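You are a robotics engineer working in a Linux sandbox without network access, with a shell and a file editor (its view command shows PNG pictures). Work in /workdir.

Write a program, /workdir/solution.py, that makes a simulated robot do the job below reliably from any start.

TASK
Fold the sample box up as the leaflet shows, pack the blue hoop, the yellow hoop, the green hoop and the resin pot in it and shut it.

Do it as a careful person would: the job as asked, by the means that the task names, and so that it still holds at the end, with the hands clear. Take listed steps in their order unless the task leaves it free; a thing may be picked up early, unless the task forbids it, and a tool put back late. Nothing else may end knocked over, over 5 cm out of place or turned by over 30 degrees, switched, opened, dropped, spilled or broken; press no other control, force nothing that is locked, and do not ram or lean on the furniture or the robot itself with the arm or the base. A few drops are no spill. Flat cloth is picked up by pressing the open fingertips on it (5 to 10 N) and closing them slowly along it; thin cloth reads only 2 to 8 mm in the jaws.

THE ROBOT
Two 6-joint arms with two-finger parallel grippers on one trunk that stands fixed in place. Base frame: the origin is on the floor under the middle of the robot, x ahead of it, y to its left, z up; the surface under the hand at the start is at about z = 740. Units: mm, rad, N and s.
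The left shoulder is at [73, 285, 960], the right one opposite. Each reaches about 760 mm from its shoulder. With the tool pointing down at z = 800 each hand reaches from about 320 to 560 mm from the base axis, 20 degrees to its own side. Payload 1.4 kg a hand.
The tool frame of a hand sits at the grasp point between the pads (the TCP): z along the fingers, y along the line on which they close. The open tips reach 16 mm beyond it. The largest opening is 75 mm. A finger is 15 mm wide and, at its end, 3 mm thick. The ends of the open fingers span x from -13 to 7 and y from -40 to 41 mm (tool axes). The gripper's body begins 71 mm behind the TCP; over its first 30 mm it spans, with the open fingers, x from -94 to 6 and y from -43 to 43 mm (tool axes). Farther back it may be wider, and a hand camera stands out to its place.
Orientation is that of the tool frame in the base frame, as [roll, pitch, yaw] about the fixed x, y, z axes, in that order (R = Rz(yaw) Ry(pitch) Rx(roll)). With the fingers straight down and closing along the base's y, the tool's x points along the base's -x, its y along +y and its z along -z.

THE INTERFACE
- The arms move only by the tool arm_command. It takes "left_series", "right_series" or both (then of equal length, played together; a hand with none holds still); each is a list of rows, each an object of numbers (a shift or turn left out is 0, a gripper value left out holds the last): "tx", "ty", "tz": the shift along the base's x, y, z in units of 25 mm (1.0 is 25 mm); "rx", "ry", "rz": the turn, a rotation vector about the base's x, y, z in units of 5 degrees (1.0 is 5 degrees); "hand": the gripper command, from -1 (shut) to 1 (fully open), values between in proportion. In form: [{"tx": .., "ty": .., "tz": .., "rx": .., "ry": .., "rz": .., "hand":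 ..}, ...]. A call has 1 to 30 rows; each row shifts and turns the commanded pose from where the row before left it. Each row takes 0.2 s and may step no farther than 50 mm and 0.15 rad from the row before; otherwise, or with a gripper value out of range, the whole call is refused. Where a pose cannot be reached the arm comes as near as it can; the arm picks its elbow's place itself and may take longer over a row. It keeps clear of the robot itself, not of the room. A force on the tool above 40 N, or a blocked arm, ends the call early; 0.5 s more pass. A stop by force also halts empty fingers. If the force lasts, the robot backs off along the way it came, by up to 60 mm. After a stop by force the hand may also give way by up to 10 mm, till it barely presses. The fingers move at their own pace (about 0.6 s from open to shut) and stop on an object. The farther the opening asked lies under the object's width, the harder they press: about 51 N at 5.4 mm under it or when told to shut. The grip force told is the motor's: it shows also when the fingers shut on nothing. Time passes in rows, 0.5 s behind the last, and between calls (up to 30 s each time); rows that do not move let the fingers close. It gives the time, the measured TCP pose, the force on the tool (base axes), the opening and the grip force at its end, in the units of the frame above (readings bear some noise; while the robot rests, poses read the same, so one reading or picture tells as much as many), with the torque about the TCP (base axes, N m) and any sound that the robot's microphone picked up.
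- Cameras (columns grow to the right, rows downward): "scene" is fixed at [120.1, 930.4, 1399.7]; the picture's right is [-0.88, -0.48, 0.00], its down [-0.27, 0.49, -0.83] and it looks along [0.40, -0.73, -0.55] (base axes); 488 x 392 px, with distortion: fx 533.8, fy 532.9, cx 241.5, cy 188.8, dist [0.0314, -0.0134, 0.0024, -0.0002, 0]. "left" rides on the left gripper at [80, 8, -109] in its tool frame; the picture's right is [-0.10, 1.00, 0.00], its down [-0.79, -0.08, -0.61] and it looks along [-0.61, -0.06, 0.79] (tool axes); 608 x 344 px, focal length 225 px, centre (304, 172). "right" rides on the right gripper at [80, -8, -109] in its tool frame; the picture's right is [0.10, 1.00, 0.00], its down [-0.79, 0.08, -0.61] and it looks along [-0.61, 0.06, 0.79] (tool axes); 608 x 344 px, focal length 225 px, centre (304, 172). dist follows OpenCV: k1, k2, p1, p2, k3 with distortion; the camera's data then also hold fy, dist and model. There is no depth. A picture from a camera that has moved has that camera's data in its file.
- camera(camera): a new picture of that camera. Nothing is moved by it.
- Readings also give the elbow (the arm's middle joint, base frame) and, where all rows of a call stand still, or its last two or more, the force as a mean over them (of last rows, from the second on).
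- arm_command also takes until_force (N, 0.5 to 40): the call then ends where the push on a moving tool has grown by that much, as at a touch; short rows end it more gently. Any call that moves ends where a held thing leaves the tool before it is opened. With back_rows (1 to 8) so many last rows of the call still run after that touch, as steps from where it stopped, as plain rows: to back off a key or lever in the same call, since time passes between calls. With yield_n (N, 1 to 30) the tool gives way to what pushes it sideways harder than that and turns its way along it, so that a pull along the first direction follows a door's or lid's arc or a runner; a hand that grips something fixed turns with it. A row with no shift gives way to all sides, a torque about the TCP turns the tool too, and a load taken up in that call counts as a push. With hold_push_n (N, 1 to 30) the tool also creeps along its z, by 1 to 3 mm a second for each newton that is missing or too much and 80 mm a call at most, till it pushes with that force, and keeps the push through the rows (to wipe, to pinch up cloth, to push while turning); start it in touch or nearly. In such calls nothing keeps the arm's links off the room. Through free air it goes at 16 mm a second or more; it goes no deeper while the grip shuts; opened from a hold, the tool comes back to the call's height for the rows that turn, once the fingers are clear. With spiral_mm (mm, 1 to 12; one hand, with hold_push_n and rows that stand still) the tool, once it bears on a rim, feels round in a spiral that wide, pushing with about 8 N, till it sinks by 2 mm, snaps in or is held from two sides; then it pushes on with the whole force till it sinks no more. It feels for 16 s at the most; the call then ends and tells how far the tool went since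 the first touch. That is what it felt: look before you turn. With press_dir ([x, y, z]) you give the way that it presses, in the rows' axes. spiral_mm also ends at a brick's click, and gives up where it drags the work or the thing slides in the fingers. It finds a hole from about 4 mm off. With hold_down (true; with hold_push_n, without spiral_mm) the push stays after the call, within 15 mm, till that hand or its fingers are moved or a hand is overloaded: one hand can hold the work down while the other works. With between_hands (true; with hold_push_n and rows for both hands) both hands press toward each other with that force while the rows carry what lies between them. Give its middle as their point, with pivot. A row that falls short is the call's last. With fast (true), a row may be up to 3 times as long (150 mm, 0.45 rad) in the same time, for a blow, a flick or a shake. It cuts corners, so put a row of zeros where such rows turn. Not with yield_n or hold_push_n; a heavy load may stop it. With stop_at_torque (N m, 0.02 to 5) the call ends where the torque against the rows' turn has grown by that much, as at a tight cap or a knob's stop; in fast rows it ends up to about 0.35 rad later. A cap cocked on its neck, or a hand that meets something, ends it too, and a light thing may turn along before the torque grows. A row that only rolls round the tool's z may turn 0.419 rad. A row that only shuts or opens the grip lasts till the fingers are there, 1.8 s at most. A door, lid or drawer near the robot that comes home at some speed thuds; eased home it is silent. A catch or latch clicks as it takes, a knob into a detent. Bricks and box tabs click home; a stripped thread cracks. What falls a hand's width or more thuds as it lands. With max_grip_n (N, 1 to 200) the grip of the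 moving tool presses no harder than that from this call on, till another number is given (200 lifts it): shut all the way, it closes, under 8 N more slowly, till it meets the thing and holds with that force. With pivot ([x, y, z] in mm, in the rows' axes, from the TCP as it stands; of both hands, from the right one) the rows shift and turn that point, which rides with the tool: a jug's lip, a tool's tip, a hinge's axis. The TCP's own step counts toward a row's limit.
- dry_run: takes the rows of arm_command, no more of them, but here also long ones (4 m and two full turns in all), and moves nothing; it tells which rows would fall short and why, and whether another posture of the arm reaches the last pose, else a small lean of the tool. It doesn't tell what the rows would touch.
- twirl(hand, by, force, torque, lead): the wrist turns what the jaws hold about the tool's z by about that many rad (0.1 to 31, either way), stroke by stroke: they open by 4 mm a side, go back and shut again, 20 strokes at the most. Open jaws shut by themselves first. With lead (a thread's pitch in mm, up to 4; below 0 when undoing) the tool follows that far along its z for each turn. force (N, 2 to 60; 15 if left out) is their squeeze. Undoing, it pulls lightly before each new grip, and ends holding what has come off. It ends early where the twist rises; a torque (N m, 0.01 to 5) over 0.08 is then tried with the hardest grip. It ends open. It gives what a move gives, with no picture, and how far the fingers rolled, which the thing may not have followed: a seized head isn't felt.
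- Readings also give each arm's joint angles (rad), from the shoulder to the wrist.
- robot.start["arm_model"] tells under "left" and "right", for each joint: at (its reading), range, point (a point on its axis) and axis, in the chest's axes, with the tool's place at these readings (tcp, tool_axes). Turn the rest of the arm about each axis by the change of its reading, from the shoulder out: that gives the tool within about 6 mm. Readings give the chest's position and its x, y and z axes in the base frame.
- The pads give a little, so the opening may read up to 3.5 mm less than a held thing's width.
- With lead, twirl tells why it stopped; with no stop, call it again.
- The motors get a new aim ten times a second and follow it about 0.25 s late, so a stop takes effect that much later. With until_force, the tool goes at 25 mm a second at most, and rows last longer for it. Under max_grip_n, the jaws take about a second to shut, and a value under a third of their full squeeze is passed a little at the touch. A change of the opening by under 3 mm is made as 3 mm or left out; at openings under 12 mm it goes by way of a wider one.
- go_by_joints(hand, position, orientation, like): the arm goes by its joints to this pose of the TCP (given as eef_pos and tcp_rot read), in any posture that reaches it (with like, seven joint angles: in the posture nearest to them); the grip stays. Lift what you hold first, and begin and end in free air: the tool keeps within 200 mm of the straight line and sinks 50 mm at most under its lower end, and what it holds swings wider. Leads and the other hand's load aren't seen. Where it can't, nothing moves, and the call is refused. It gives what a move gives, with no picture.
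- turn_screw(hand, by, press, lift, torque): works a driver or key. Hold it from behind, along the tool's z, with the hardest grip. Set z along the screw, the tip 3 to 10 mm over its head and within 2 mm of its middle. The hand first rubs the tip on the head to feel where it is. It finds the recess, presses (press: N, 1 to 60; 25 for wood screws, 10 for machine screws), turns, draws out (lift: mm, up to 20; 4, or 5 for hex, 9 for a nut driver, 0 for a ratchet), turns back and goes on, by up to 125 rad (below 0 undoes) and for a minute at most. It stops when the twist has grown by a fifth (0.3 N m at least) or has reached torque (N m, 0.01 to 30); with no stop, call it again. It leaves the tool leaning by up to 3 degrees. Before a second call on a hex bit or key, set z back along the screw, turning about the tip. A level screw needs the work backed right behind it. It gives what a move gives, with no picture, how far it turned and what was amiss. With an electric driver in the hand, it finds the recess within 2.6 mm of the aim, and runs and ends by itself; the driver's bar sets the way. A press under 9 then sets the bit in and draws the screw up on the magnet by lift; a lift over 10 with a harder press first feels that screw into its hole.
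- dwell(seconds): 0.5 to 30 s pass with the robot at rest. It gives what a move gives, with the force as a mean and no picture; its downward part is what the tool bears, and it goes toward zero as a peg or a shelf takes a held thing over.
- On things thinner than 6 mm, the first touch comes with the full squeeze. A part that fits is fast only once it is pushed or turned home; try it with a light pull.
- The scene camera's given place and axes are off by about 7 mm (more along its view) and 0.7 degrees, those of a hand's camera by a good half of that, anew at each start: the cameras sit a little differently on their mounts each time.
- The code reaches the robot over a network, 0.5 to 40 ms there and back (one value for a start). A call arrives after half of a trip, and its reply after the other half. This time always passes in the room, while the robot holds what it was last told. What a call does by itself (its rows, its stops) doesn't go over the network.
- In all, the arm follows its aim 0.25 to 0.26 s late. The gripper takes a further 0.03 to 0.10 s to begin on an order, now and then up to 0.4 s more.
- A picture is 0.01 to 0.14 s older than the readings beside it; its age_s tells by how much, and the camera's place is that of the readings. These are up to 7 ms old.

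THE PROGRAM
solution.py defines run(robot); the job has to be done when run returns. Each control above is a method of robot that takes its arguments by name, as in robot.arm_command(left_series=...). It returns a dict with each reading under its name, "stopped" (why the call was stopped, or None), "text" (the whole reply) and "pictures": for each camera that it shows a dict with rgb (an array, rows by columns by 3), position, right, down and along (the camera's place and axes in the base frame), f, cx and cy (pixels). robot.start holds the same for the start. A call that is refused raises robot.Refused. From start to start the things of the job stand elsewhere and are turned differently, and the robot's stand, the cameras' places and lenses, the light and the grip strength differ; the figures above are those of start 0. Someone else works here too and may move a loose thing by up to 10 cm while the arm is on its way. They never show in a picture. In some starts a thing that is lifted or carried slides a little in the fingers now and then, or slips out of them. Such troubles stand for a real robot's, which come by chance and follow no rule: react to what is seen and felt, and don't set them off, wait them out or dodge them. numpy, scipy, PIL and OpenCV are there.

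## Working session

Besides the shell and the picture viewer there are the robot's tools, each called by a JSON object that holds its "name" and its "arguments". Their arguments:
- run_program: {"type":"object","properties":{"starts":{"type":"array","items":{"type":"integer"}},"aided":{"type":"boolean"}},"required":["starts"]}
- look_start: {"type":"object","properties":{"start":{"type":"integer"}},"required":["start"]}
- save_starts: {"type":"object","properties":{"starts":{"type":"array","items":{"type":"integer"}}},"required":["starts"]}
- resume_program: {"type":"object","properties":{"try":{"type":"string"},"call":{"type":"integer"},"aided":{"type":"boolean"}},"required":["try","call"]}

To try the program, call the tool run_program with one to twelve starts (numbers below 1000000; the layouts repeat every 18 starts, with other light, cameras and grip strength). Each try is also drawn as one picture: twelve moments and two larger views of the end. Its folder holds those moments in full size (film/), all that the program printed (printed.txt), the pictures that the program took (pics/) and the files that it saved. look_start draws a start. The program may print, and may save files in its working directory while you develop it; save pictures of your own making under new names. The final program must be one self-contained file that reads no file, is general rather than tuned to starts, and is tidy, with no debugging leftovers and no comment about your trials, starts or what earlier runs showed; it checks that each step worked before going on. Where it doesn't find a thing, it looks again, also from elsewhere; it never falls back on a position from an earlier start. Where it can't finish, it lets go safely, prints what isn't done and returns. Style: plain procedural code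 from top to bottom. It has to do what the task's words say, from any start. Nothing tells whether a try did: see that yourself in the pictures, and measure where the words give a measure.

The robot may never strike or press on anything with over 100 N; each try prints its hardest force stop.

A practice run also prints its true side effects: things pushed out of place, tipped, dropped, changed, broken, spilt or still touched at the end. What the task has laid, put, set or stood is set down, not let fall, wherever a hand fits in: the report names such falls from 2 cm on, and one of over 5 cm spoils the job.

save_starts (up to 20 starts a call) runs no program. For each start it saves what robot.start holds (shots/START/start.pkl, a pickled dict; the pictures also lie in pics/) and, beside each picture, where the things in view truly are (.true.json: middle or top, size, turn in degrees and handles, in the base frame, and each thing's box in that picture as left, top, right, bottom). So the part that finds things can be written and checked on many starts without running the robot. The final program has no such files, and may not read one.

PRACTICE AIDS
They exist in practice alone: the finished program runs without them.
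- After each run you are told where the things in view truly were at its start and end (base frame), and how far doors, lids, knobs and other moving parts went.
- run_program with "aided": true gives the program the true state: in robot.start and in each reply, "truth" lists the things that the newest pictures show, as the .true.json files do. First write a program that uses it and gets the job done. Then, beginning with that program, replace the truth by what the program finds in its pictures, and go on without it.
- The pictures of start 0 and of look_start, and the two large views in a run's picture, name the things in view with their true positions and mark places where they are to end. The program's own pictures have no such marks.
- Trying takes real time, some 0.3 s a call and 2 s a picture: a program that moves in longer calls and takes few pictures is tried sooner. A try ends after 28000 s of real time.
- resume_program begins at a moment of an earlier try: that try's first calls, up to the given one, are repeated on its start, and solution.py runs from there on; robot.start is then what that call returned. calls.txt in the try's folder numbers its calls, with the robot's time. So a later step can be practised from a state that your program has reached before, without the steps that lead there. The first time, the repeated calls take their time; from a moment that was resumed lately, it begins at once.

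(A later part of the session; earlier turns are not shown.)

```bash
cd /workdir; cat src/p5.py src/p6.py src/p7.py src/p9.py
```

```text
# ---------------------------------------------------------------- the front wall

def across(flip, slant, tilt):
    """Tool axes that close along u, with the fingers slanted toward v and then tilted toward u."""
    return spin(-V * tilt) @ spin(U * slant) @ axes_of(U * flip)


def inner_wall_point(front, total, reach):
    """A point of the inner wall, which stands at the total angle while the front wall is at its own."""
    return (vec(-69.1, 0, CARD / 2) + 47.9 * ray(-U, front) + 6.8 * ray(-U, min(total - 8, front + 75))
            + reach * ray(-U, total))


def roll_way(start, end):
    """The way in which one finger lifts the inner wall and the front wall, and both close over them.

    The hand is so slanted that its body lies on the wall's crest when the fingertips are near the floor.
    """
    def edge(front, total, clear=0):
        point = inner_wall_point(front, total, 50.5) + V * 50 * end
        return point + depth * axes[:, 2] - U * (overhang(axes, U) + .2 * depth + 1 + clear)

    axes = across(end, 22 * end, 24)
    depth = min(19, (56.5 * sin(start) - overhang(axes, -UP) - 4) / -axes[2, 2])
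    way = [(edge(0, start, 10) - axes[:, 2] * 15, axes, ZERO, 0), (edge(0, start, 10), axes, ZERO, 0)]
    way += [(edge(np.interp(total, (start, 68, 80), (0, 10, 19)), total), axes, U * 2, 0)
            for total in np.linspace(start, 80, 8)]
    for front, total, tilt, opening in (
            (34, 95, 24, 20), (49, 110, 24, 40), (64, 125, 22, 55), (78, 140, 20, 55), (87, 153, 20, 55),
            (89, 168, 20, 55), (90, 185, 15, 48), (90, 198, 10, 41), (90, 214, 3, 36), (90, 230, -4, 31),
            (90, 245, -10, 26)):
        axes, normal = across(end, 22 * end, tilt), ray(-U, total + 90)
        finger = inner_wall_point(front, total, 33) + V * 57 * end
        finger -= normal * (CARD / 2 + overhang(axes, normal) - abs(axes[:, 1] @ normal))
        way.append((finger - end * axes[:, 1] * (opening / 2 + 1), axes, normal * np.interp(total, (140, 185), (1.5, 7)),
                    opening))
    for tilt, depth, opening in ((-7, 25, 19), (-3, 26, 14), (1, 27, 10)):
        tip = vec(-70.5, 57 * end, 49) + spin(-V * tilt) @ vec(opening / 2, 0, -depth)
        way.append((tip, across(end, 22 * end, tilt), -UP * (opening - 10) / 3, opening))
    return way


def bear_down(hand, force):
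    """Lowers the hand in small steps until it bears on the box with this force or the tabs click."""
    for _ in range(16):
        missing = force - state['reply'][hand + '_wrist_force'][2]
        if missing < 1 or state['locked']:
            return
        tip, axes = aim_of(hand)
        go(hand, [(tip - UP * np.clip(missing / 5, 1, 4), axes)])


def seat_tabs(hand):
    """With the rolled wall between the fingers, holds its tabs over their slots and presses the crest down."""
    tip, axes = aim_of(hand)
    for opening in (10, 9, 9.5, 8.5) * 3:
        if grip(hand, opening) > 10.2:
            grip(hand, opening + 4)
            grip(hand, opening - .5)
        bear_down(hand, 29)
        grip(hand, 13)
        bear_down(hand, 32)
        go(hand, [(tip, axes)], step=5)
        if state['locked']:
            return


def roll_front_wall():
    """Raises the front wall, rolls it over the ears and locks its tabs in the floor."""
    place = max(440, state['first x'] - 55), -20
    for _ in range(3):
        if state['locked']:
            return
        slide_box(70, place)
        fold('wall top', 75, 24)
        slide_box(70, place)
        start = min(45, sum(state['angles'][name] for name in FRONT))
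        way = choose(['left'], [(1, -1)], lambda end: roll_way(start, end), lambda end: 0, opening=50)[3]
        swept = [inner_wall_point(90, total, 52) + V * v for total in range(120, 211, 15) for v in range(-84, 85, 12)]
        swept += [point - U * 6 for point in rim_points()[::2] if point[0] > 55]
        hold_box('left', way[::2], [vec(u, v, CARD) for u in (8, 20, 32) for v in (-45, -22, 0, 22, 45)], swept)
        expect(dict(zip(FRONT, (44, 40, 55))))
        go('left', way[:1], settle=True, opening=0)
        go('left', way[1:2], step=5, until_force=5)
        for part in (way[2:10], way[10:15], way[15:21], way[21:]):
            go('left', part, step=5, max_grip_n=15)
        seat_tabs('left')
        grip('left', 30 if state['locked'] else 70)
        rise('left', 110)
        release_and_look('left', -U * 30)
        if state['angles']['front wall'] > 80:
            return note_lock()
    raise RuntimeError('the front wall does not lock')


# ---------------------------------------------------------------- packing

THINGS = {'blue hoop': 40, 'yellow hoop': 32, 'green hoop': 32, 'resin pot': 40}
COLOURS = {'blue hoop': ((205, .3, .15), (240, 1, 9)), 'yellow hoop': ((39, .42, .15), (65, 1, 9)),
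           'green hoop': ((110, .24, .15), (175, 1, 9))}
SPOTS = [vec(-11, 48, 0), vec(-11, -48, 0), vec(36, 36, 0), vec(36, -36, 0)]


def top_view(view, centre, reach):
    """The picture laid on the level plane through a point, at a pixel for a millimetre, with rows along u."""
    steps = np.arange(-reach, reach + 1.)
    points = centre + np.stack(np.meshgrid(steps, steps, [0], indexing='ij'), -1)[:, :, 0]
    pixels = project(view, to_box(*view['pose']), points).astype(np.float32)
    return cv2.remap(view['rgb'].astype(np.float32), pixels, None, cv2.INTER_LINEAR)


def find_hoop(view, name, around, reach):
    """The middle of the largest patch of a hoop's colour and size, or None."""
    mask = cv2.inRange(cv2.cvtColor(top_view(view, around + UP * 17, reach), cv2.COLOR_RGB2HSV), *COLOURS[name])
    mask = cv2.morphologyEx(mask, cv2.MORPH_CLOSE, np.ones((7, 7)))
    contours = cv2.findContours(mask, cv2.RETR_EXTERNAL, cv2.CHAIN_APPROX_SIMPLE)[0]
    patches = [cv2.moments(cv2.convexHull(contour)) for contour in contours]
    patches = [patch for patch in patches if .35 < patch['m00'] / THINGS[name] ** 2 < 2]
    if not patches:
        return None
    patch = max(patches, key=lambda patch: patch['m00'])
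    return around + vec(patch['m01'] / patch['m00'] - reach, patch['m10'] / patch['m00'] - reach, 0)


def find_pot(view, around, reach):
    """The middle of the evenly white disc that best shows a rim all round and a label, or None."""
    white = cv2.GaussianBlur(top_view(view, around + UP * 29, reach).min(2), (0, 0), .6)
    inner, outer = (vec(*[np.roll(white, (round(radius * cos(way)), round(radius * sin(way))), (0, 1))
                          for way in range(0, 360, 15)])[:, 24:-24, 24:-24] for radius in (16, 23))
    label = cv2.blur(cv2.morphologyEx(white, cv2.MORPH_BLACKHAT, np.ones((11, 11))), (19, 19))[24:-24, 24:-24]
    rim = np.sort(np.minimum(inner - outer, .3), 0)[2:8].mean(0)
    score = (rim + np.minimum(2 * label, .08)) * (inner.min(0) > np.maximum(.45, .6 * inner.max(0)))
    state['support'] = 0, score.max()
    if score.max() < .09:
        return None
    peak = np.unravel_index(cv2.GaussianBlur(score, (0, 0), 1.5).argmax(), score.shape)
    return around + vec(peak[0] + 24 - reach, peak[1] + 24 - reach, 0)


def spot_things(around, reach):
    """Takes a picture with the right hand and notes where the things near a point are; gives their names."""
    view = take('right')
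    places = {name: find_hoop(view, name, around, reach) for name in COLOURS}
    places['resin pot'] = find_pot(view, around, reach)
    places = {name: place for name, place in places.items() if place is not None}
    state['things'].update(places)
    return list(places)


def search_thing(name):
    """Looks for a thing where it was last seen, then over the board, the box and the table round them."""
    board = to_box(vec(*state['board'][:2], TABLE), DOWN)[0]
    for around, distance in ((state['things'].get(name, board), 300), (board, 380), (ZERO, 300), (board / 2, 380),
                             (board + V * 130, 380), (board - V * 130, 380), (board - U * 130, 380)):
        view_from_above('right', around, distance)
        if name in spot_things(around, distance // 2):
            return
    raise RuntimeError(f'the {name} was not found')


def is_packed(name):
    """Whether a thing lies in the box, clear of where the lid's wings and flap come down."""
    place, radius = state['things'].get(name, -U * 200), THINGS[name] / 2
    return -42 < place[0] - radius and place[0] + radius < 66 and abs(place[1]) + radius < 77


def grasp_pose(place, heading, slant):
    """The pose with the fingertips on the table on both sides of a round thing."""
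    axes = spin(UP * heading) @ spin(V * slant) @ DOWN
    return (place + axes @ vec(2, 0, 9)) * (1, 1, 0) + UP * overhang(axes, -UP), axes


def plan_packing(name):
    """The poses in which a thing is best taken and set down on a free spot, upright and clear of all else."""
    def trial(heading, final_heading, slant):
        poses = grasp_pose(state['things'][name], heading, slant), grasp_pose(spot, final_heading, slant)
        return [(tip + UP * height, axes) for tip, axes in poses for height in (6, 66)]

    others = {other: place for other, place in state['things'].items() if other != name}
    spot = max(SPOTS, key=lambda spot: min([40] + [np.linalg.norm(spot - place) for place in others.values()]))
    spheres = [(*to_base(place + UP * 12, DOWN)[0], THINGS[other] / 2) for other, place in others.items()]
    spheres += [(*to_base(point, DOWN)[0], 0) for point in rim_points()[::2] if point[2] > 25]
    spheres += list(room_taken('left', [aim_of('left')], 75))
    cost, _, (heading, final_heading, slant), _ = choose(
        ['right'], [range(0, 360, 20), range(0, 360, 15), range(-50, 51, 10)], trial,
        lambda heading, final_heading, slant: abs(slant) * .5, avoid=obstacles(*spheres), opening=THINGS[name] + 18)
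    if cost > 500:
        raise RuntimeError(f'the {name} is out of reach')
    return (heading, slant), spot, grasp_pose(spot, final_heading, slant)


def pick_up(name, stance):
    """Takes a thing, if a last look from above shows it still there; gives the opening with which it is held."""
    planned = state['things'][name]
    hover('right', *grasp_pose(planned, *stance), 75, 66)
    if name not in spot_things(planned, 60) or np.linalg.norm(state['things'][name] - planned) > 12:
        return 0
    tip, axes = grasp_pose(state['things'][name], *stance)
    go('right', [(tip + UP * 36, axes)], step=15, settle=True, opening=THINGS[name] + 22)
    go('right', [(tip - UP * 6, axes)], step=4, until_force=3)
    tip, axes = where('right')[0], aim_of('right')[1]
    go('right', [(tip + UP * 3, axes)])
    width = grip('right', 0, 9) if tip[2] < 17 else 0
    if width < 14:
        grip('right', THINGS[name] + 22)
    go('right', [(vec(tip[0], tip[1], 66), axes)], step=12)
    return width


def set_down(tip, axes):
    """Carries what the right hand holds into the box and lets go of it on the floor, unless it slips out before."""
    travel('right', tip + UP * 64, axes)
    if opening_of('right') > 14:
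        touch('right', tip + UP * 7, axes)
        grip('right', opening_of('right') + 14)
        let_go('right', 80)


def pack():
    """Packs the things one by one, and looks after each whether it lies in the box."""
    survey('right', U * 20, 300)
    for _ in range(14):
        loose = [name for name in THINGS if not is_packed(name)]
        if not loose:
            return
        search_thing(loose[0])
        if is_packed(loose[0]):
            continue
        stance, spot, final = plan_packing(loose[0])
        if pick_up(loose[0], stance) > 14:
            set_down(*final)
            survey('right', ZERO, 260)
            seen = spot_things(ZERO, 110)
            state['things'] = {name: place for name, place in state['things'].items()
                               if name in seen or not is_packed(name)}
    raise RuntimeError('not all things are in the box')


# ---------------------------------------------------------------- shutting

def lid_point(angle, reach, inward=0):
    """A point of the lid, which has come up by the angle together with the back wall."""
    wall = np.interp(angle, (0, 65, 104), (0, 50, 90))
    return vec(69, 0, CARD / 2) + 48.4 * ray(U, wall) + reach * ray(U, angle) + inward * ray(U, angle + 90)


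def lifting_way(flip, slant, top):
    """The way in which the lid is lifted by its pinched flap."""
    flap = state['angles']['lid flap']
    return [(lid_point(angle, 128) + 18 * ray(U, angle + flap), across(flip, slant, angle + flap - 90))
            for angle in np.linspace(0, top, 6)]


def lid_push(flip, slant, v, angle, clear=0):
    """The waypoint in which the shut fingers push the lid over: at first by its edge, then by its face."""
    axes, inward = across(flip, slant, np.interp(angle, (20, 110, 180), (-32, -26, -20))), ray(U, angle + 90)
    if angle < 75:
        edge = lid_point(angle, 128, -CARD / 2) + V * v
        return edge + 20 * axes[:, 2] + U * (overhang(axes, -U) + 5 + clear), axes
    reach = np.interp(angle, (95, 150), (104, 75))
    return lid_point(angle, reach, -CARD / 2 - overhang(axes, inward) - clear) + V * v, axes


def flap_push(flip, slant, v, angle, flap, clear=0):
    """The waypoint with the lower of two open fingers on the flap's face and the upper one over the lid."""
    axes, inward = across(flip, slant, 45), ray(U, angle + flap + 90)
    finger = lid_point(angle, 128) + 23 * ray(U, angle + flap) - inward * (CARD / 2 + clear) + V * v
    return finger + axes[:, 1] * flip * 15, axes, ray(U, angle - 180) * max(0, flap - 54) * .045


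def lid_angle():
    return state['angles']['back wall'] + state['angles']['lid']


def plan_shutting():
    """The stances of the right hand at the flap and of the left one behind the lid."""
    def front_way(*stance):
        return [flap_push(*stance, *step) for step in ((150, 54, 10), (156, 112), (169, 106))]

    _, _, front, way = choose(['right'], [(1, -1), range(-30, 31, 10), (-25, 0, 25)], front_way,
                              lambda flip, slant, v: abs(slant) * .3 + abs(v) * .2, opening=29)
    _, _, behind, _ = choose(['left'], [(1, -1), range(-30, 31, 10), (-30, 0, 30)],
                             lambda *stance: [lid_push(*stance, angle) for angle in (12, 47, 80, 120, 152, 180)],
                             lambda flip, slant, v: abs(slant) * .3 + abs(v) * .1,
                             avoid=obstacles(room_taken('right', way, 29)))
    return front, behind


def get_behind_lid(behind):
    tip, axes = lid_push(*behind, 12, 25)
    travel('left', vec(tip[0] + 20, tip[1], 150), axes, 0)
    go('left', [(tip, axes)], settle=True)


def swing_lid(behind, *stages):
    """Pushes the lid through these angles, as long as the right hand still holds the box."""
    for angles in stages:
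        go('left', [lid_push(*behind, angle) for angle in angles], step=12)
        if state['reply']['right_wrist_force'][2] < 5:
            raise RuntimeError('the box slipped from under the hand')


def lift_by_flap(way):
    tip, axes = way[0]
    go('left', [(tip - axes[:, 2] * 45, axes), (tip, axes)], step=15, settle=True)
    grip('left', 0, 10)
    go('left', way[1:] + way[4:1:-1], step=15)
    tip, axes = aim_of('left')
    go('left', [(tip, axes, ZERO, 30), (tip, axes), (tip - axes[:, 2] * 50, axes)], max_grip_n=200)


def lift_lid():
    """With the floor held down, lifts the flat lid by its flap and bends it up from behind."""
    behind = plan_shutting()[1]
    swing = [lid_push(*behind, angle) for angle in (12, 30, 47, 65, 80, 95, 110)]
    way = choose(['left'], [(1, -1), range(-20, 21, 10), (60, 70, 80)], lifting_way,
                 lambda flip, slant, top: abs(slant) * .3 + 80 - top, opening=30)[3]
    things = [(*to_base(place + UP * 10, DOWN)[0], THINGS[name] / 2 - 15) for name, place in state['things'].items()]
    hold = holding_pose('right', [vec(u, v, CARD) for u in (-25, -10, 5) for v in (-8, 8)],
                        np.vstack([room_taken('left', way + swing, 30), *things]),
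                        [lid_point(110, 128) + ray(U, 166) * 39 + V * v for v in range(-75, 76, 15)])
    flat = lid_angle() < 13
    hover('left', way[0][0] - way[0][1][:, 2] * 50, way[0][1], 30, 90 if flat else 170)
    press('right', *hold, 14, 90)
    look('left')
    expect({'back wall': 38, 'lid': 3})
    if flat:
        lift_by_flap(way)
    get_behind_lid(behind)
    swing_lid(behind, (12, 30, 47), (65, 80, 95, 110))
    go('left', swing[-2:2:-1] + [lid_push(*behind, 47, 45)], step=12)
    let_go('right', 90)


def tuck_flap(front, behind):
    """Bends the flap in behind the front wall, with the left hand as a stop at the back wall, and lowers the lid."""
    tip, slanted, _ = flap_push(*front, 150, 54, 10)
    go('right', [(where('right')[0] + UP * 5, slanted), (vec(-105, tip[1], 75), slanted),
                 (tip - U * 40, slanted, ZERO, 29)], step=10, max_grip_n=200)
    on_lid, axes = lid_push(*behind, 152)
    go('left', [(on_lid, axes)], step=8)
    go('right', [(tip, slanted)], step=10, settle=True)
    go('right', [flap_push(*front, *step) for step in ((152, 59), (156, 62))], step=6)
    stop = vec(68.4 + overhang(axes, -U), on_lid[1], 42)
    go('left', [(on_lid + UP * 8, axes), (vec(92, stop[1], 75), axes), (stop + U * 14, axes)])
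    go('left', [(stop, axes)], step=4)
    for steps in ([(156, flap) for flap in (70, 80, 90, 100, 112)], ((160, 110), (163, 109), (166, 108), (169, 106))):
        way = [flap_push(*front, *step) for step in steps]
        drive({'left': [(stop, axes, -point[2]) for point in way], 'right': way}, step=12)
    drive({'left': [(stop + U * 14, axes)], 'right': [way[-1][:2]]}, step=4)
    go('left', [(vec(92, stop[1], 85), axes), lid_push(*behind, 168, 20)])
    go('left', [lid_push(*behind, 168)], step=6)
    go('right', [(way[-1][0] - slanted[:, 2] * back, slanted) for back in (15, 70)], step=10)
    go('left', [lid_push(*behind, angle) for angle in (174, 181)], step=4, until_force=12)


def close_lid():
    """With the front wall held down, swings the lid over the box; then tucks its flap in."""
    front, behind = plan_shutting()
    get_behind_lid(behind)
    press('right', vec(-56, front[2], 49), across(*front[:2], 45), 14, 90)
    expect({'back wall': 50, 'lid': 30})
    swing_lid(behind, (12, 30, 47), (65, 80, 95))
    go('left', [lid_push(*behind, angle) for angle in (110, 125, 135, 145)], step=12)
    tuck_flap(front, behind)
    go('left', [lid_push(*behind, angle, 12) for angle in (178, 150, 120, 95, 65)], step=15)
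    expect({'back wall': 90, 'lid': 90})
    travel('left', *viewpoint('left', UP * 30, 330, unit(-U - UP)), 75)
    if not look('left'):
        expect({'back wall': 50, 'lid': 45})


def shut_lid():
    for _ in range(7):
        if state['doubtful']:
            survey('left', U * 90 + UP * 40, 380)
        if lid_angle() >= 174:
            return
        bring_lid_within_reach(2.5)
        if state['angles']['back wall'] < 20 and lid_angle() < 60:
            lift_lid()
        else:
            close_lid()
    raise RuntimeError('the lid does not stay shut')


# ---------------------------------------------------------------- the job

STEPS = {find_blank: 'finding the blank', find_board: 'finding the things', raise_sides: 'raising the sides',
         set_sides_upright: 'setting the sides upright', fold_ears: 'folding the ears in',
         roll_front_wall: 'locking the front wall', bring_lid_within_reach: 'bringing the lid within reach',
         square_back_ears: 'squaring the back ears', raise_wings_and_flap: "raising the lid's wings and flap",
         pack: 'packing', shut_lid: 'shutting the lid'}


def begin(robot):
    state.update(robot=robot, reply=robot.start, locked={}, white={}, angles=dict(FLAT), doubtful=[], worked=[],
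                 things={}, errors={hand: np.zeros(15) for hand in HANDS})
    set_box(400, 100, 0)
    for hand in HANDS:
        restart(hand)


def attempt(step, tries=3):
    """Does a step; where it goes wrong, lets go, looks anew and tries again. Gives what is amiss, or None."""
    for number in range(tries):
        try:
            if number:
                withdraw()
            if number and step not in (find_blank, withdraw):
                survey('left', U * 30, 380)
            return step()
        except (RuntimeError, state['robot'].Refused) as error:
            problem = str(error)
    return problem


def run(robot):
    begin(robot)
    left_to_do = list(STEPS.values())
    for step in STEPS:
        problem = attempt(step)
        if problem:
            print(f'Not done: {", ".join(left_to_do)}; {problem}.')
            break
        left_to_do.pop(0)
    attempt(withdraw)
```

```bash
cd /workdir; cat src/p2.py
```

```text
# ---------------------------------------------------------------- the box

CARD = 2.8


def mirrored(*half):
    return [*half, *[(u, -v) for u, v in reversed(half)]]


def lay_out_panels():
    """Each panel's parent, a point of its crease, the way out from there and its outline in the flat blank."""
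    panels = {
        'floor': (None, (0, 0), U, mirrored((-69.1, 86.5), (69, 86.5))),
        'front wall': ('floor', (-69.1, 0), -U, mirrored((-117, 87.5), (-69.1, 87.5))),
        'wall top': ('front wall', (-117, 0), -U, mirrored((-123.8, 83.5), (-117, 83.5))),
        'inner wall': ('wall top', (-123.8, 0), -U, mirrored((-171.3, 80.7), (-123.8, 83.5))),
        'back wall': ('floor', (69, 0), U, mirrored((69, 87), (117.4, 87))),
        'lid': ('back wall', (117.4, 0), U, mirrored((117.4, 83), (245.4, 83))),
        'lid flap': ('lid', (245.4, 0), U, mirrored((245.4, 77), (284.2, 65)))}
    for side, s in SIDE.items():
        for name, parent, crease, out, outline in (
                ('tab', 'inner wall', (-171.3, 0), -U, ((-171.3, 29), (-174.3, 31), (-174.3, 64), (-171.3, 66))),
                ('side', 'floor', (0, 86.5), V * s, ((-67, 86.5), (-67, 135), (67, 135), (67, 86.5))),
                ('front ear', side + ' side', (-65.7, 0), -U,
                 ((-65.7, 90), (-126, 90), (-126, 122.5), (-104.5, 133), (-65.7, 133))),
                ('back ear', side + ' side', (65.7, 0), U,
                 ((65.7, 90), (120.7, 90), (120.7, 122.5), (101, 133), (65.7, 133))),
                ('lid wing', 'lid', (195, 81.7), V * s,
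                 ((124, 81.7), (125.5, 92), (130, 98.5), (145, 110.5), (166, 122), (222.5, 122), (237.5, 81.7)))):
            panels[f'{side} {name}'] = (parent, vec(*crease) * (1, s), out, vec(*outline) * (1, s))
    return {name: (parent, vec(*crease, CARD / 2), out, vec(*[(u, v, CARD / 2) for u, v in outline]))
            for name, (parent, crease, out, outline) in panels.items()}


def rim_of(corners):
    """Points every 4 mm round a polygon, and the rim's direction at each, which is zero at the corners."""
    points, directions = [], []
    for start, end in zip(corners, np.roll(corners, -1, 0)):
        shares = np.linspace(0, 1, 1 + int(np.linalg.norm(end - start) / 4), endpoint=False)[:, None]
        points.append(start + (end - start) * shares)
        directions.append(unit(end - start) * (shares > 0))
    return np.vstack(points), np.vstack(directions)


PANELS = lay_out_panels()
RIMS = {name: rim_of(panel[3]) for name, panel in PANELS.items()}
FLAT = dict.fromkeys(PANELS, 0.)
FRONT = ('front wall', 'wall top', 'inner wall')
LOCKED = dict.fromkeys((*FRONT, 'left side', 'right side', 'left front ear', 'right front ear'), 90.)


def lineage(name):
    return [] if name is None else [name] + lineage(PANELS[name][0])


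def panel_poses(angles):
    """For each panel, the shift and the turn that take it from the flat blank to its folded place."""
    poses = {None: (ZERO, np.eye(3))}
    for name, (parent, crease, out, _) in PANELS.items():
        shift, turn = poses[parent]
        folded = turn @ spin(np.cross(out, UP) * angles[name])
        poses[name] = (shift + turn @ crease - folded @ crease, folded)
    return poses


def set_box(x, y, yaw):
    state['box'] = (vec(x, y, TABLE), spin(UP * yaw))


def box_pose():
    origin, frame = state['box']
    return vec(origin[0], origin[1], np.arctan2(frame[1, 0], frame[0, 0]) / DEG)


# ---------------------------------------------------------------- seeing

def prepare(camera, picture):
    """A picture with its camera's pose and with maps of its light and of where it shows card (1) or none (-1)."""
    rgb, focal, centre = picture['rgb'], picture['f'], vec(picture['cx'], picture['cy'])
    if 'dist' in picture:
        lens = vec((focal, 0, centre[0]), (0, picture['fy'], centre[1]), (0, 0, 1))
        rgb = cv2.undistort(rgb, lens, vec(*picture['dist']), None, lens * vec(1, focal / picture['fy'], 1))
    axes = spin(spin_of(vec(picture['right'], picture['down'], picture['along']).T))
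    view = {'focal': focal, 'centre': centre, 'pose': (vec(*picture['position']), axes)}
    if camera in HANDS:
        tool = axes @ CAMERA_AXES[camera].T
        view['joints'] = inverse(camera, view['pose'][0] - tool @ CAMERA_PLACE[camera], tool)
        view['pose'] = true_camera(camera, view['joints'], state['errors'][camera])
    rgb = cv2.GaussianBlur(rgb.astype(np.float32), (0, 0), .7)
    if camera not in state['white']:
        state['white'][camera] = np.median(rgb[rgb[..., 2] >= np.percentile(rgb[..., 2], 85)], 0)
    rgb = view['rgb'] = rgb / state['white'][camera]
    light = view['light'] = rgb.mean(2)
    tint = view['tint'] = (rgb[..., 0] - rgb[..., 2]) / (3 * light + .15)
    card = np.clip((tint - .055) / .035, -1, 1)
    view['card'] = card * (light > np.where(card > 0, .15, .42)) * (tint < .22)
    return view


def take(camera):
    return prepare(camera, state['robot'].camera(camera=camera)['pictures'][camera])


def project(view, pose, points):
    """The pixels of points for a camera of this pose; those behind it lie far outside the picture."""
    local = (points - pose[0]) @ pose[1]
    return view['centre'] + view['focal'] * local[..., :2] / np.maximum(local[..., 2:], 5)


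def pixel_values(image, pixels):
    return map_coordinates(image, [pixels[..., 1], pixels[..., 0]], order=1, cval=0)


def outline(view, pose, angles):
    """The box's outline as the camera sees it: its points, their panels and the outward normals in the picture."""
    height, width = view['light'].shape
    mask = np.zeros((2 * height, 2 * width), np.uint8)
    poses, faces, tangents, owners = panel_poses(angles), [], [], []
    for name, (points, directions) in RIMS.items():
        shift, turn = poses[name]
        both = shift + (points[:, None] + vec(UP, -UP) * CARD / 2) @ turn.T
        ahead = (both[:, 0] - pose[0]) @ pose[1][:, 2] > 15
        if ahead.any():
            corners = (project(view, pose, both[ahead]).reshape(-1, 2) * 32).astype(np.int32)
            cv2.fillConvexPoly(mask, cv2.convexHull(corners), 1, shift=4)
        keep = ahead & directions.any(1)
        faces.append(both[keep])
        tangents.append(directions[keep] @ turn.T)
        owners += [name] * keep.sum()
    faces, tangents = np.vstack(faces), np.vstack(tangents)
    pixels = project(view, pose, faces)
    along = project(view, pose, faces[:, 0] + tangents) - pixels[:, 0]
    normals = unit(along[:, ::-1] * (1, -1) + 1e-9)
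    faces, pixels, normals = np.vstack([faces] * 2), np.vstack([pixels] * 2), np.vstack([normals, -normals])
    outer = np.arange(len(faces)), np.einsum('nfk,nk->nf', pixels, normals).argmax(1)
    covered = pixel_values(mask, 2 * (pixels[outer][:, None] + normals[:, None] * vec(-1.5, 1, 2.5, 4.5)[:, None]))
    free = (covered == (1, 0, 0, 0)).all(1)
    return faces[outer][free], np.array(owners * 2)[free], normals[free], mask[::2, ::2]


def edge_offsets(view, pixels, normals, reach):
    """How far along the normals card gives way to the table, and for which pixels it does so within reach."""
    offsets = np.arange(-reach - 3, reach + 3.1, .5)
    lines = pixels[:, None] + normals[:, None] * offsets[:, None]
    card, light, tint = (pixel_values(view[key], lines) for key in ('card', 'light', 'tint'))
    colour = tint * (light + .05)
    drop = (colour[:, 4:-8] - colour[:, 8:-4]) * (card[:, :-12] > .3) * (card[:, 12:] < -.3)
    peak = np.clip(drop.argmax(1), 1, drop.shape[1] - 2)
    before, at, after = (drop[np.arange(len(peak)), peak + k] for k in (-1, 0, 1))
    found = (at > .015) & (at >= before) & (at >= after)
    return offsets[peak + 6] + .25 * (before - after) / np.minimum(before - 2 * at + after, -1e-5), found


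def fit_box(view, pose, angles, pivot, spread, bends, reaches):
    """Fits the box's outline to a picture; gives the camera's pose in the box's frame, the angles and the support.

    The box may turn about the pivot and shift, with the spread as standard deviations, and its creases may
    give by the bends. The support is the number of outline points on an edge, and their share.
    """
    spread = np.r_[spread, list(bends.values())]
    change, fitted, turned = np.zeros(len(spread)), pose, dict(angles)
    for reach in reaches:
        points, owners, normals, _ = outline(view, fitted, turned)
        pixels = project(view, fitted, points)
        offsets, found = edge_offsets(view, pixels, normals, reach)
        inward = ((pixels - view['centre']) * normals).sum(1) / view['focal']
        depth = (points - fitted[0]) @ fitted[1][:, 2]
        slope = np.c_[normals, -inward] @ fitted[1].T * (view['focal'] / depth)[:, None]
        columns, poses = [np.cross(points - pivot, slope) * DEG, slope], panel_poses(turned)
        for name in bends:
            (shift, turn), (_, crease, out, _) = poses[name], PANELS[name]
            moved = np.isin(owners, [other for other in PANELS if name in lineage(other)])
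            columns.append(np.cross(points - shift - turn @ crease, slope) @ turn @ np.cross(out, UP) * DEG * moved)
        slopes, step = np.column_stack(columns), 0 * change
        for _ in range(4):
            weighted = slopes.T * found / (1 + ((offsets - slopes @ step) / (.3 + reach / 6)) ** 2) / (1 + reach / 2)
            step = np.linalg.solve(weighted @ slopes + np.diag(spread ** -2), weighted @ offsets - change / spread ** 2)
        change += step
        back = spin(-change[:3])
        fitted = (pivot + back @ (pose[0] - pivot - change[3:6]), back @ pose[1])
        turned.update({name: angles[name] + bend for name, bend in zip(bends, change[6:])})
    beside = pixel_values(view['card'], pixels[:, None] + normals[:, None] * vec(-3, 3)[:, None])
    support = (found & (abs(offsets) < 1.5)).sum()
    return fitted, turned, (support, support / max(1, support, (abs(beside) > .3).all(1).sum()))


def search(view, image, inside, outside, around, reach, step, turns):
    """The place (x, y, yaw) round a given one at which a shape has the image high inside and low outside."""
    shifts = np.arange(-reach, reach + .1, step)
    places = vec(*itertools.product(around[0] + shifts, around[1] + shifts, [TABLE]))
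    image, best = cv2.GaussianBlur(image, (0, 0), 1.5), (-np.inf,)
    for yaw in around[2] + turns:
        pixels = project(view, view['pose'], places[:, None] + np.vstack([inside, outside]) @ spin(UP * yaw).T)
        values = cv2.remap(image, pixels.astype(np.float32), None, cv2.INTER_NEAREST)
        scores = values[:, :len(inside)].mean(1) - values[:, len(inside):].mean(1)
        best = max(best, (scores.max(), *places[scores.argmax(), :2], yaw))
    return vec(*best[1:])


def search_box(view, reach, step, turns):
    """Looks for the box, folded as it is, round the place where it was."""
    above = {'focal': 400, 'centre': vec(300, 300), 'light': np.zeros((600, 600))}
    eye = to_box(*view['pose'])[0]
    pose = (eye, axes_of(unit(np.cross(U, U * 55 - eye)), unit(U * 55 - eye)))
    above['focal'] = np.linalg.norm(eye - U * 55) * .8
    points, _, normals, _ = outline(above, pose, state['angles'])
    points, aside = points[::4], normals[::4] @ pose[1][:, :2].T
    sight = points - eye
    aside = unit(aside - sight * aside[:, 2:] / sight[:, 2:]) * (4 + .6 * step)
    set_box(*search(view, view['card'], points - aside, points + aside, box_pose(), reach, step, turns))


def fit_flat(view):
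    """The pose of the camera over the flat blank, from the picture alone, or None."""
    pose = to_box(*view['pose'])
    pivot = pose[0] + pose[1][:, 2] * 150
    pose, _, (count, share) = fit_box(view, pose, FLAT, pivot, vec(4, 4, 4, 25, 25, 25), {},
                                      (30, 30, 20, 20, 12, 8, 5, 3, 3, 3))
    return pose if count > 70 and share > .75 else None


def fingertips(view):
    """The pixels of the open fingers' tips, in a hand's own picture."""
    tips = []
    for left in (215, 335):
        patch = cv2.resize(view['light'][125:185, left:left + 60], None, fx=4, fy=4)
        dark = patch < (np.percentile(patch[-20:], 8) + min(np.median(patch[:20]), .7)) / 2
        dark = cv2.morphologyEx(dark.astype(np.uint8), cv2.MORPH_OPEN, np.ones((7, 7)))
        count, labels, stats, _ = cv2.connectedComponentsWithStats(dark)
        if count < 2:
            return np.full((2, 2), np.nan)
        rows, columns = np.nonzero(labels == 1 + stats[1:, cv2.CC_STAT_AREA].argmax())
        tips.append((left + (columns[rows < rows.min() + 14].mean() + .5) / 4 - .5, 124.5 + rows.min() / 4))
    return vec(*tips)


def solve_errors(sightings):
    """Finds the errors of both arms and the blank's place that best explain the views of the blank."""
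    tip_corners = vec((6.5, -39.4, 16), (6.5, 39.4, 16))
    usual = np.r_[[3] * 6, [10] * 3, [.5] * 3, [4] * 3]

    def misfits(guess):
        set_box(*guess[:3])
        out = []
        for hand, errors in zip(HANDS, guess[3:].reshape(2, -1)):
            out.append(errors / usual)
            for view in sightings[hand]:
                (place, axes), seen = to_box(*true_camera(hand, view['joints'], errors)), view['seen']
                out += [spin_of(seen[1] @ axes.T) / .3, place - seen[0] + 150 * (axes - seen[1])[:, 2]]
            if sightings[hand]:
                mount = (CAMERA_PLACE[hand] + errors[12:], spin(errors[9:12]) @ CAMERA_AXES[hand])
                tips = np.nanmedian([view['tips'] for view in sightings[hand]], 0)
                out.append(np.nan_to_num(project(sightings[hand][0], mount, tip_corners) - tips).ravel() / .4)
        return np.concatenate(out)

    guess = np.r_[box_pose(), state['errors']['left'], state['errors']['right']]
    guess = least_squares(misfits, guess, loss='soft_l1', f_scale=2, x_scale=np.r_[10, 10, 2, usual, usual],
                          max_nfev=15).x
    set_box(*guess[:3])
    for hand, errors in zip(HANDS, guess[3:].reshape(2, -1)):
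        q = joints_for(hand, *state[hand]['aim'])
        state['errors'][hand] = errors
        state[hand]['aim'] = fingertip(hand, q)


def share_shown(hand, tips, axes, panels):
    """For poses of a hand, the share of these panels' corners that its camera shows past the fingers."""
    poses = panel_poses(state['angles'])
    corners = np.vstack([poses[name][0] + PANELS[name][3] @ poses[name][1].T for name in panels])
    local = (corners - (tips + axes @ (CAMERA_PLACE[hand] - TIP))[:, None]) @ (axes @ CAMERA_AXES[hand])
    x, y = (local[..., i] / np.maximum(local[..., 2], 1) for i in (0, 1))
    return ((abs(x) < 1.3) & (y > -.72) & (y < np.where(abs(x) < .7, 0, .3))).mean(1)


def viewpoints(hand, count):
    """Joint readings at which the hand's camera sees the blank well, as unlike each other as can be."""
    random = np.random.default_rng(0)
    axes = ATTITUDES[random.integers(len(ATTITUDES), size=6000)]
    tips = random.uniform((-130, -130, 60), (130, 130, 110), (len(axes), 3))
    shown = share_shown(hand, tips, axes, [name for name in PANELS if re.search('ear|wing|wall', name)])
    good = (lean(axes[:, 2, 2]) > 52) & (postures(hand, tips[:, None], axes[:, None])[:, 0] > .12)
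    spheres = postures(hand, tips, axes, 75)
    good &= ((spheres[..., 0] - spheres[..., 3] > 175) | (spheres[..., 2] - spheres[..., 3] > 870)).all(1)
    other = room_taken(OTHER[hand], [aim_of(OTHER[hand])], 75)
    for *centre, radius in other[other[:, 3] > 17]:
        good &= (np.linalg.norm(spheres[..., :3] - centre, axis=-1) - spheres[..., 3] > radius + 30).all(1)
    good &= shown >= min(.6, np.percentile(shown[good], 60))
    joints = vec(*[joints_for(hand, *to_base(*pose)) for pose in zip(tips[good], axes[good])])
    spread = joints * (1, 1.5, 1, 1.5, 1.5, .6)
    chosen = [int(np.argmax(shown[good] - .3 * np.linalg.norm(spread - spread.mean(0), axis=1)))]
    while len(chosen) < count:
        chosen.append(cdist(spread, spread[chosen]).min(1).argmax())
    return joints[chosen[:1] + sorted(chosen[1:], key=lambda index: joints[index, 5])]


def find_blank():
    """Finds the flat blank and measures on it how the arms and their cameras differ from their readings."""
    sightings = {hand: [] for hand in HANDS}
    first = {camera: prepare(camera, picture) for camera, picture in state['robot'].start['pictures'].items()}
    search_box(first['scene'], 260, 13, np.arange(0, 360, 5))
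    for hand in HANDS:
        park(OTHER[hand])
        for q in viewpoints(hand, 9):
            travel(hand, *to_box(*fingertip(hand, q)), 75)
            view, before = take(hand), state['box']
            if len(sightings[hand]) < 2:
                search_box(view, 72, 8, np.arange(-12, 13, 3))
            view.update(seen=fit_flat(view), tips=fingertips(view))
            state['box'] = before
            if view['seen']:
                sightings[hand].append(view)
                solve_errors(sightings)
        if len(sightings[hand]) < 5:
            raise RuntimeError('the flat blank was not found')
    state['first x'] = box_pose()[0]
    park('right')


def rim_contrast(view, pose, angles, name):
    """How sharply the light changes across a panel's free edges, which also shows them in front of other card."""
    name = name.replace('wall top', 'inner wall')
    (points, directions), (_, crease, out, _), (shift, turn) = RIMS[name], PANELS[name], panel_poses(angles)[name]
    free = directions.any(1) & ((points - crease) @ out > 12)
    pixels, ahead = (project(view, pose, shift + (points + directions * k)[free] @ turn.T) for k in (0, 1))
    lines = pixels[:, None] + unit((ahead - pixels)[:, None, ::-1] * (1, -1) + 1e-9) * np.arange(-3, 4)[:, None]
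    light, card = pixel_values(view['light'], lines[:, 1:-1]), pixel_values(view['card'], lines)
    seen = (card.max(1) > .5) & (abs(card[:, [0, -1]]) > .3).all(1)
    return np.where(seen, np.minimum(abs(np.diff(np.log(light + .05))).sum(1), .5), .1).mean()


def likeliest_angle(view, pose, angles, name):
    """The angle of a panel that best fits the card and the edges in the picture; in doubt, the expected one."""
    def score(angle):
        trial = {**angles, name: angle}
        cover = (outline(view, pose, trial)[3] * view['card']).sum()
        return cover + 2500 * rim_contrast(view, pose, trial, name) - 2 * abs(angle - angles[name])

    return max(range(-60 if 'ear' in name else 0, 103 if 'wing' in name else 130, 3), key=score)


def expect(angles):
    """Notes the angles that panels should have come to; the next look tells whether they have."""
    state['angles'].update(angles)
    state.update(doubtful=[*dict.fromkeys([*state['doubtful'], *angles])], worked=list(angles))


def note_lock():
    """Notes that the tabs are home, which holds the front wall, the sides and their front ears square."""
    state['angles'].update(LOCKED)
    state.update(locked=LOCKED, doubtful=[name for name in state['doubtful'] if name not in LOCKED], worked=[])


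def look(hand):
    """Measures the box's place and angles with a hand's camera; the doubtful panels may be at any angle."""
    view, before, doubtful = take(hand), state['box'], state['doubtful']
    spread = vec(.4, .4, 3, 8, 8, 1.5)
    bends = {name: 4 for name, angle in state['angles'].items()
             if (angle or name in doubtful) and name not in state['locked']}
    for reach, step, turn in ((0, 0, 0), (36, 6, 12), (130, 10, 45)):
        state['box'] = before
        if reach:
            search_box(view, reach, step, np.arange(-turn, turn + 1, 3))
        tip, angles = where(hand)[0], dict(state['angles'])
        pose = fit_box(view, to_box(*view['pose']), angles, tip, spread, {}, (14, 10, 6))[0]
        for name in doubtful:
            angles[name] = likeliest_angle(view, pose, angles, name)
        pose, angles, (count, share) = fit_box(view, pose, angles, tip, spread, bends, (8, 5, 3, 3))
        state['support'] = count, share
        if count > 35 and share > .65:
            frame, tip = view['pose'][1] @ pose[1].T, measured(hand)[0]
            yaw = np.arctan2(frame[1, 0], frame[0, 0]) / DEG
            set_box(*(tip - spin(UP * yaw) @ (pose[0] + (tip - view['pose'][0]) @ frame))[:2], yaw)
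            state.update(angles=angles, doubtful=[])
            return True
    state['box'] = before
    return False


def viewpoint(hand, target, distance, direction=-UP):
    """The pose from which a hand's camera best looks at a point in this direction and shows the doubtful panels."""
    sights = ATTITUDES @ CAMERA_AXES[hand] @ unit(vec(0, -.3, 1))
    tips = target - distance * sights - ATTITUDES @ (CAMERA_PLACE[hand] - TIP)
    costs = 90 - lean(sights @ direction) + 8 * np.linalg.norm(ATTITUDES - aim_of(hand)[1], axis=(1, 2))
    if state['doubtful']:
        costs -= 30 * share_shown(hand, tips, ATTITUDES, state['doubtful'])
    index = cheapest(hand, tips[:, None], ATTITUDES[:, None], costs, margin=.1)[1]
    return tips[index], ATTITUDES[index]


def view_from_above(hand, target, distance):
    park(OTHER[hand])
    tip, axes = viewpoint(hand, target, distance)
    rise(hand, min(tip[2], 90))
    travel(hand, tip, axes, 75)


def observe(hand):
    """Looks at the box from where the hand is and, where that isn't enough, from elsewhere."""
    if look(hand):
        return
    state['doubtful'] = state['doubtful'] or state['worked']
    for target, distance in ((U * 20, 330), (U * 90, 400), (-U * 30, 400)):
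        view_from_above(hand, target, distance)
        if look(hand):
            return
    raise RuntimeError('the box was lost from sight')


def survey(hand, target, distance):
    view_from_above(hand, target, distance)
    observe(hand)


BOARD = vec(80, 85, 8)


def match_board(view, around, reach, step, turns):
    """The place of the grey board in a picture, near a given one."""
    grey = np.clip((.76 - view['light']) / .08, -1, 1) * (view['light'] > .36)
    grey = np.where(view['card'] > .5, -1, grey).astype(np.float32)
    square = rim_of(vec((-80, -80, 0), (-80, 80, 0), (80, 80, 0), (80, -80, 0)))[0][::4] / 80
    inside, outside = (square * (BOARD + margin) + UP * BOARD[2] for margin in (-2 - step * .7, 2 + step * .7))
    return search(view, grey, inside, outside, around, reach, step, turns)


def find_board():
    """Finds the board with the things, to the right of the blank, so that the box can be kept clear of it."""
    board = box_pose() * (1, 1, 0) - (0, 270, 0)
    for reach, step, turns in ((180, 12, np.arange(0, 90, 9)), (60, 6, np.arange(0, 180, 6))):
        view_from_above('right', to_box(vec(*board[:2], TABLE), DOWN)[0], 380)
        view = take('right')
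        board = match_board(view, board, reach, step, turns)
    state['board'] = match_board(view, board, 8, 2, np.arange(-4, 5, 2))
```

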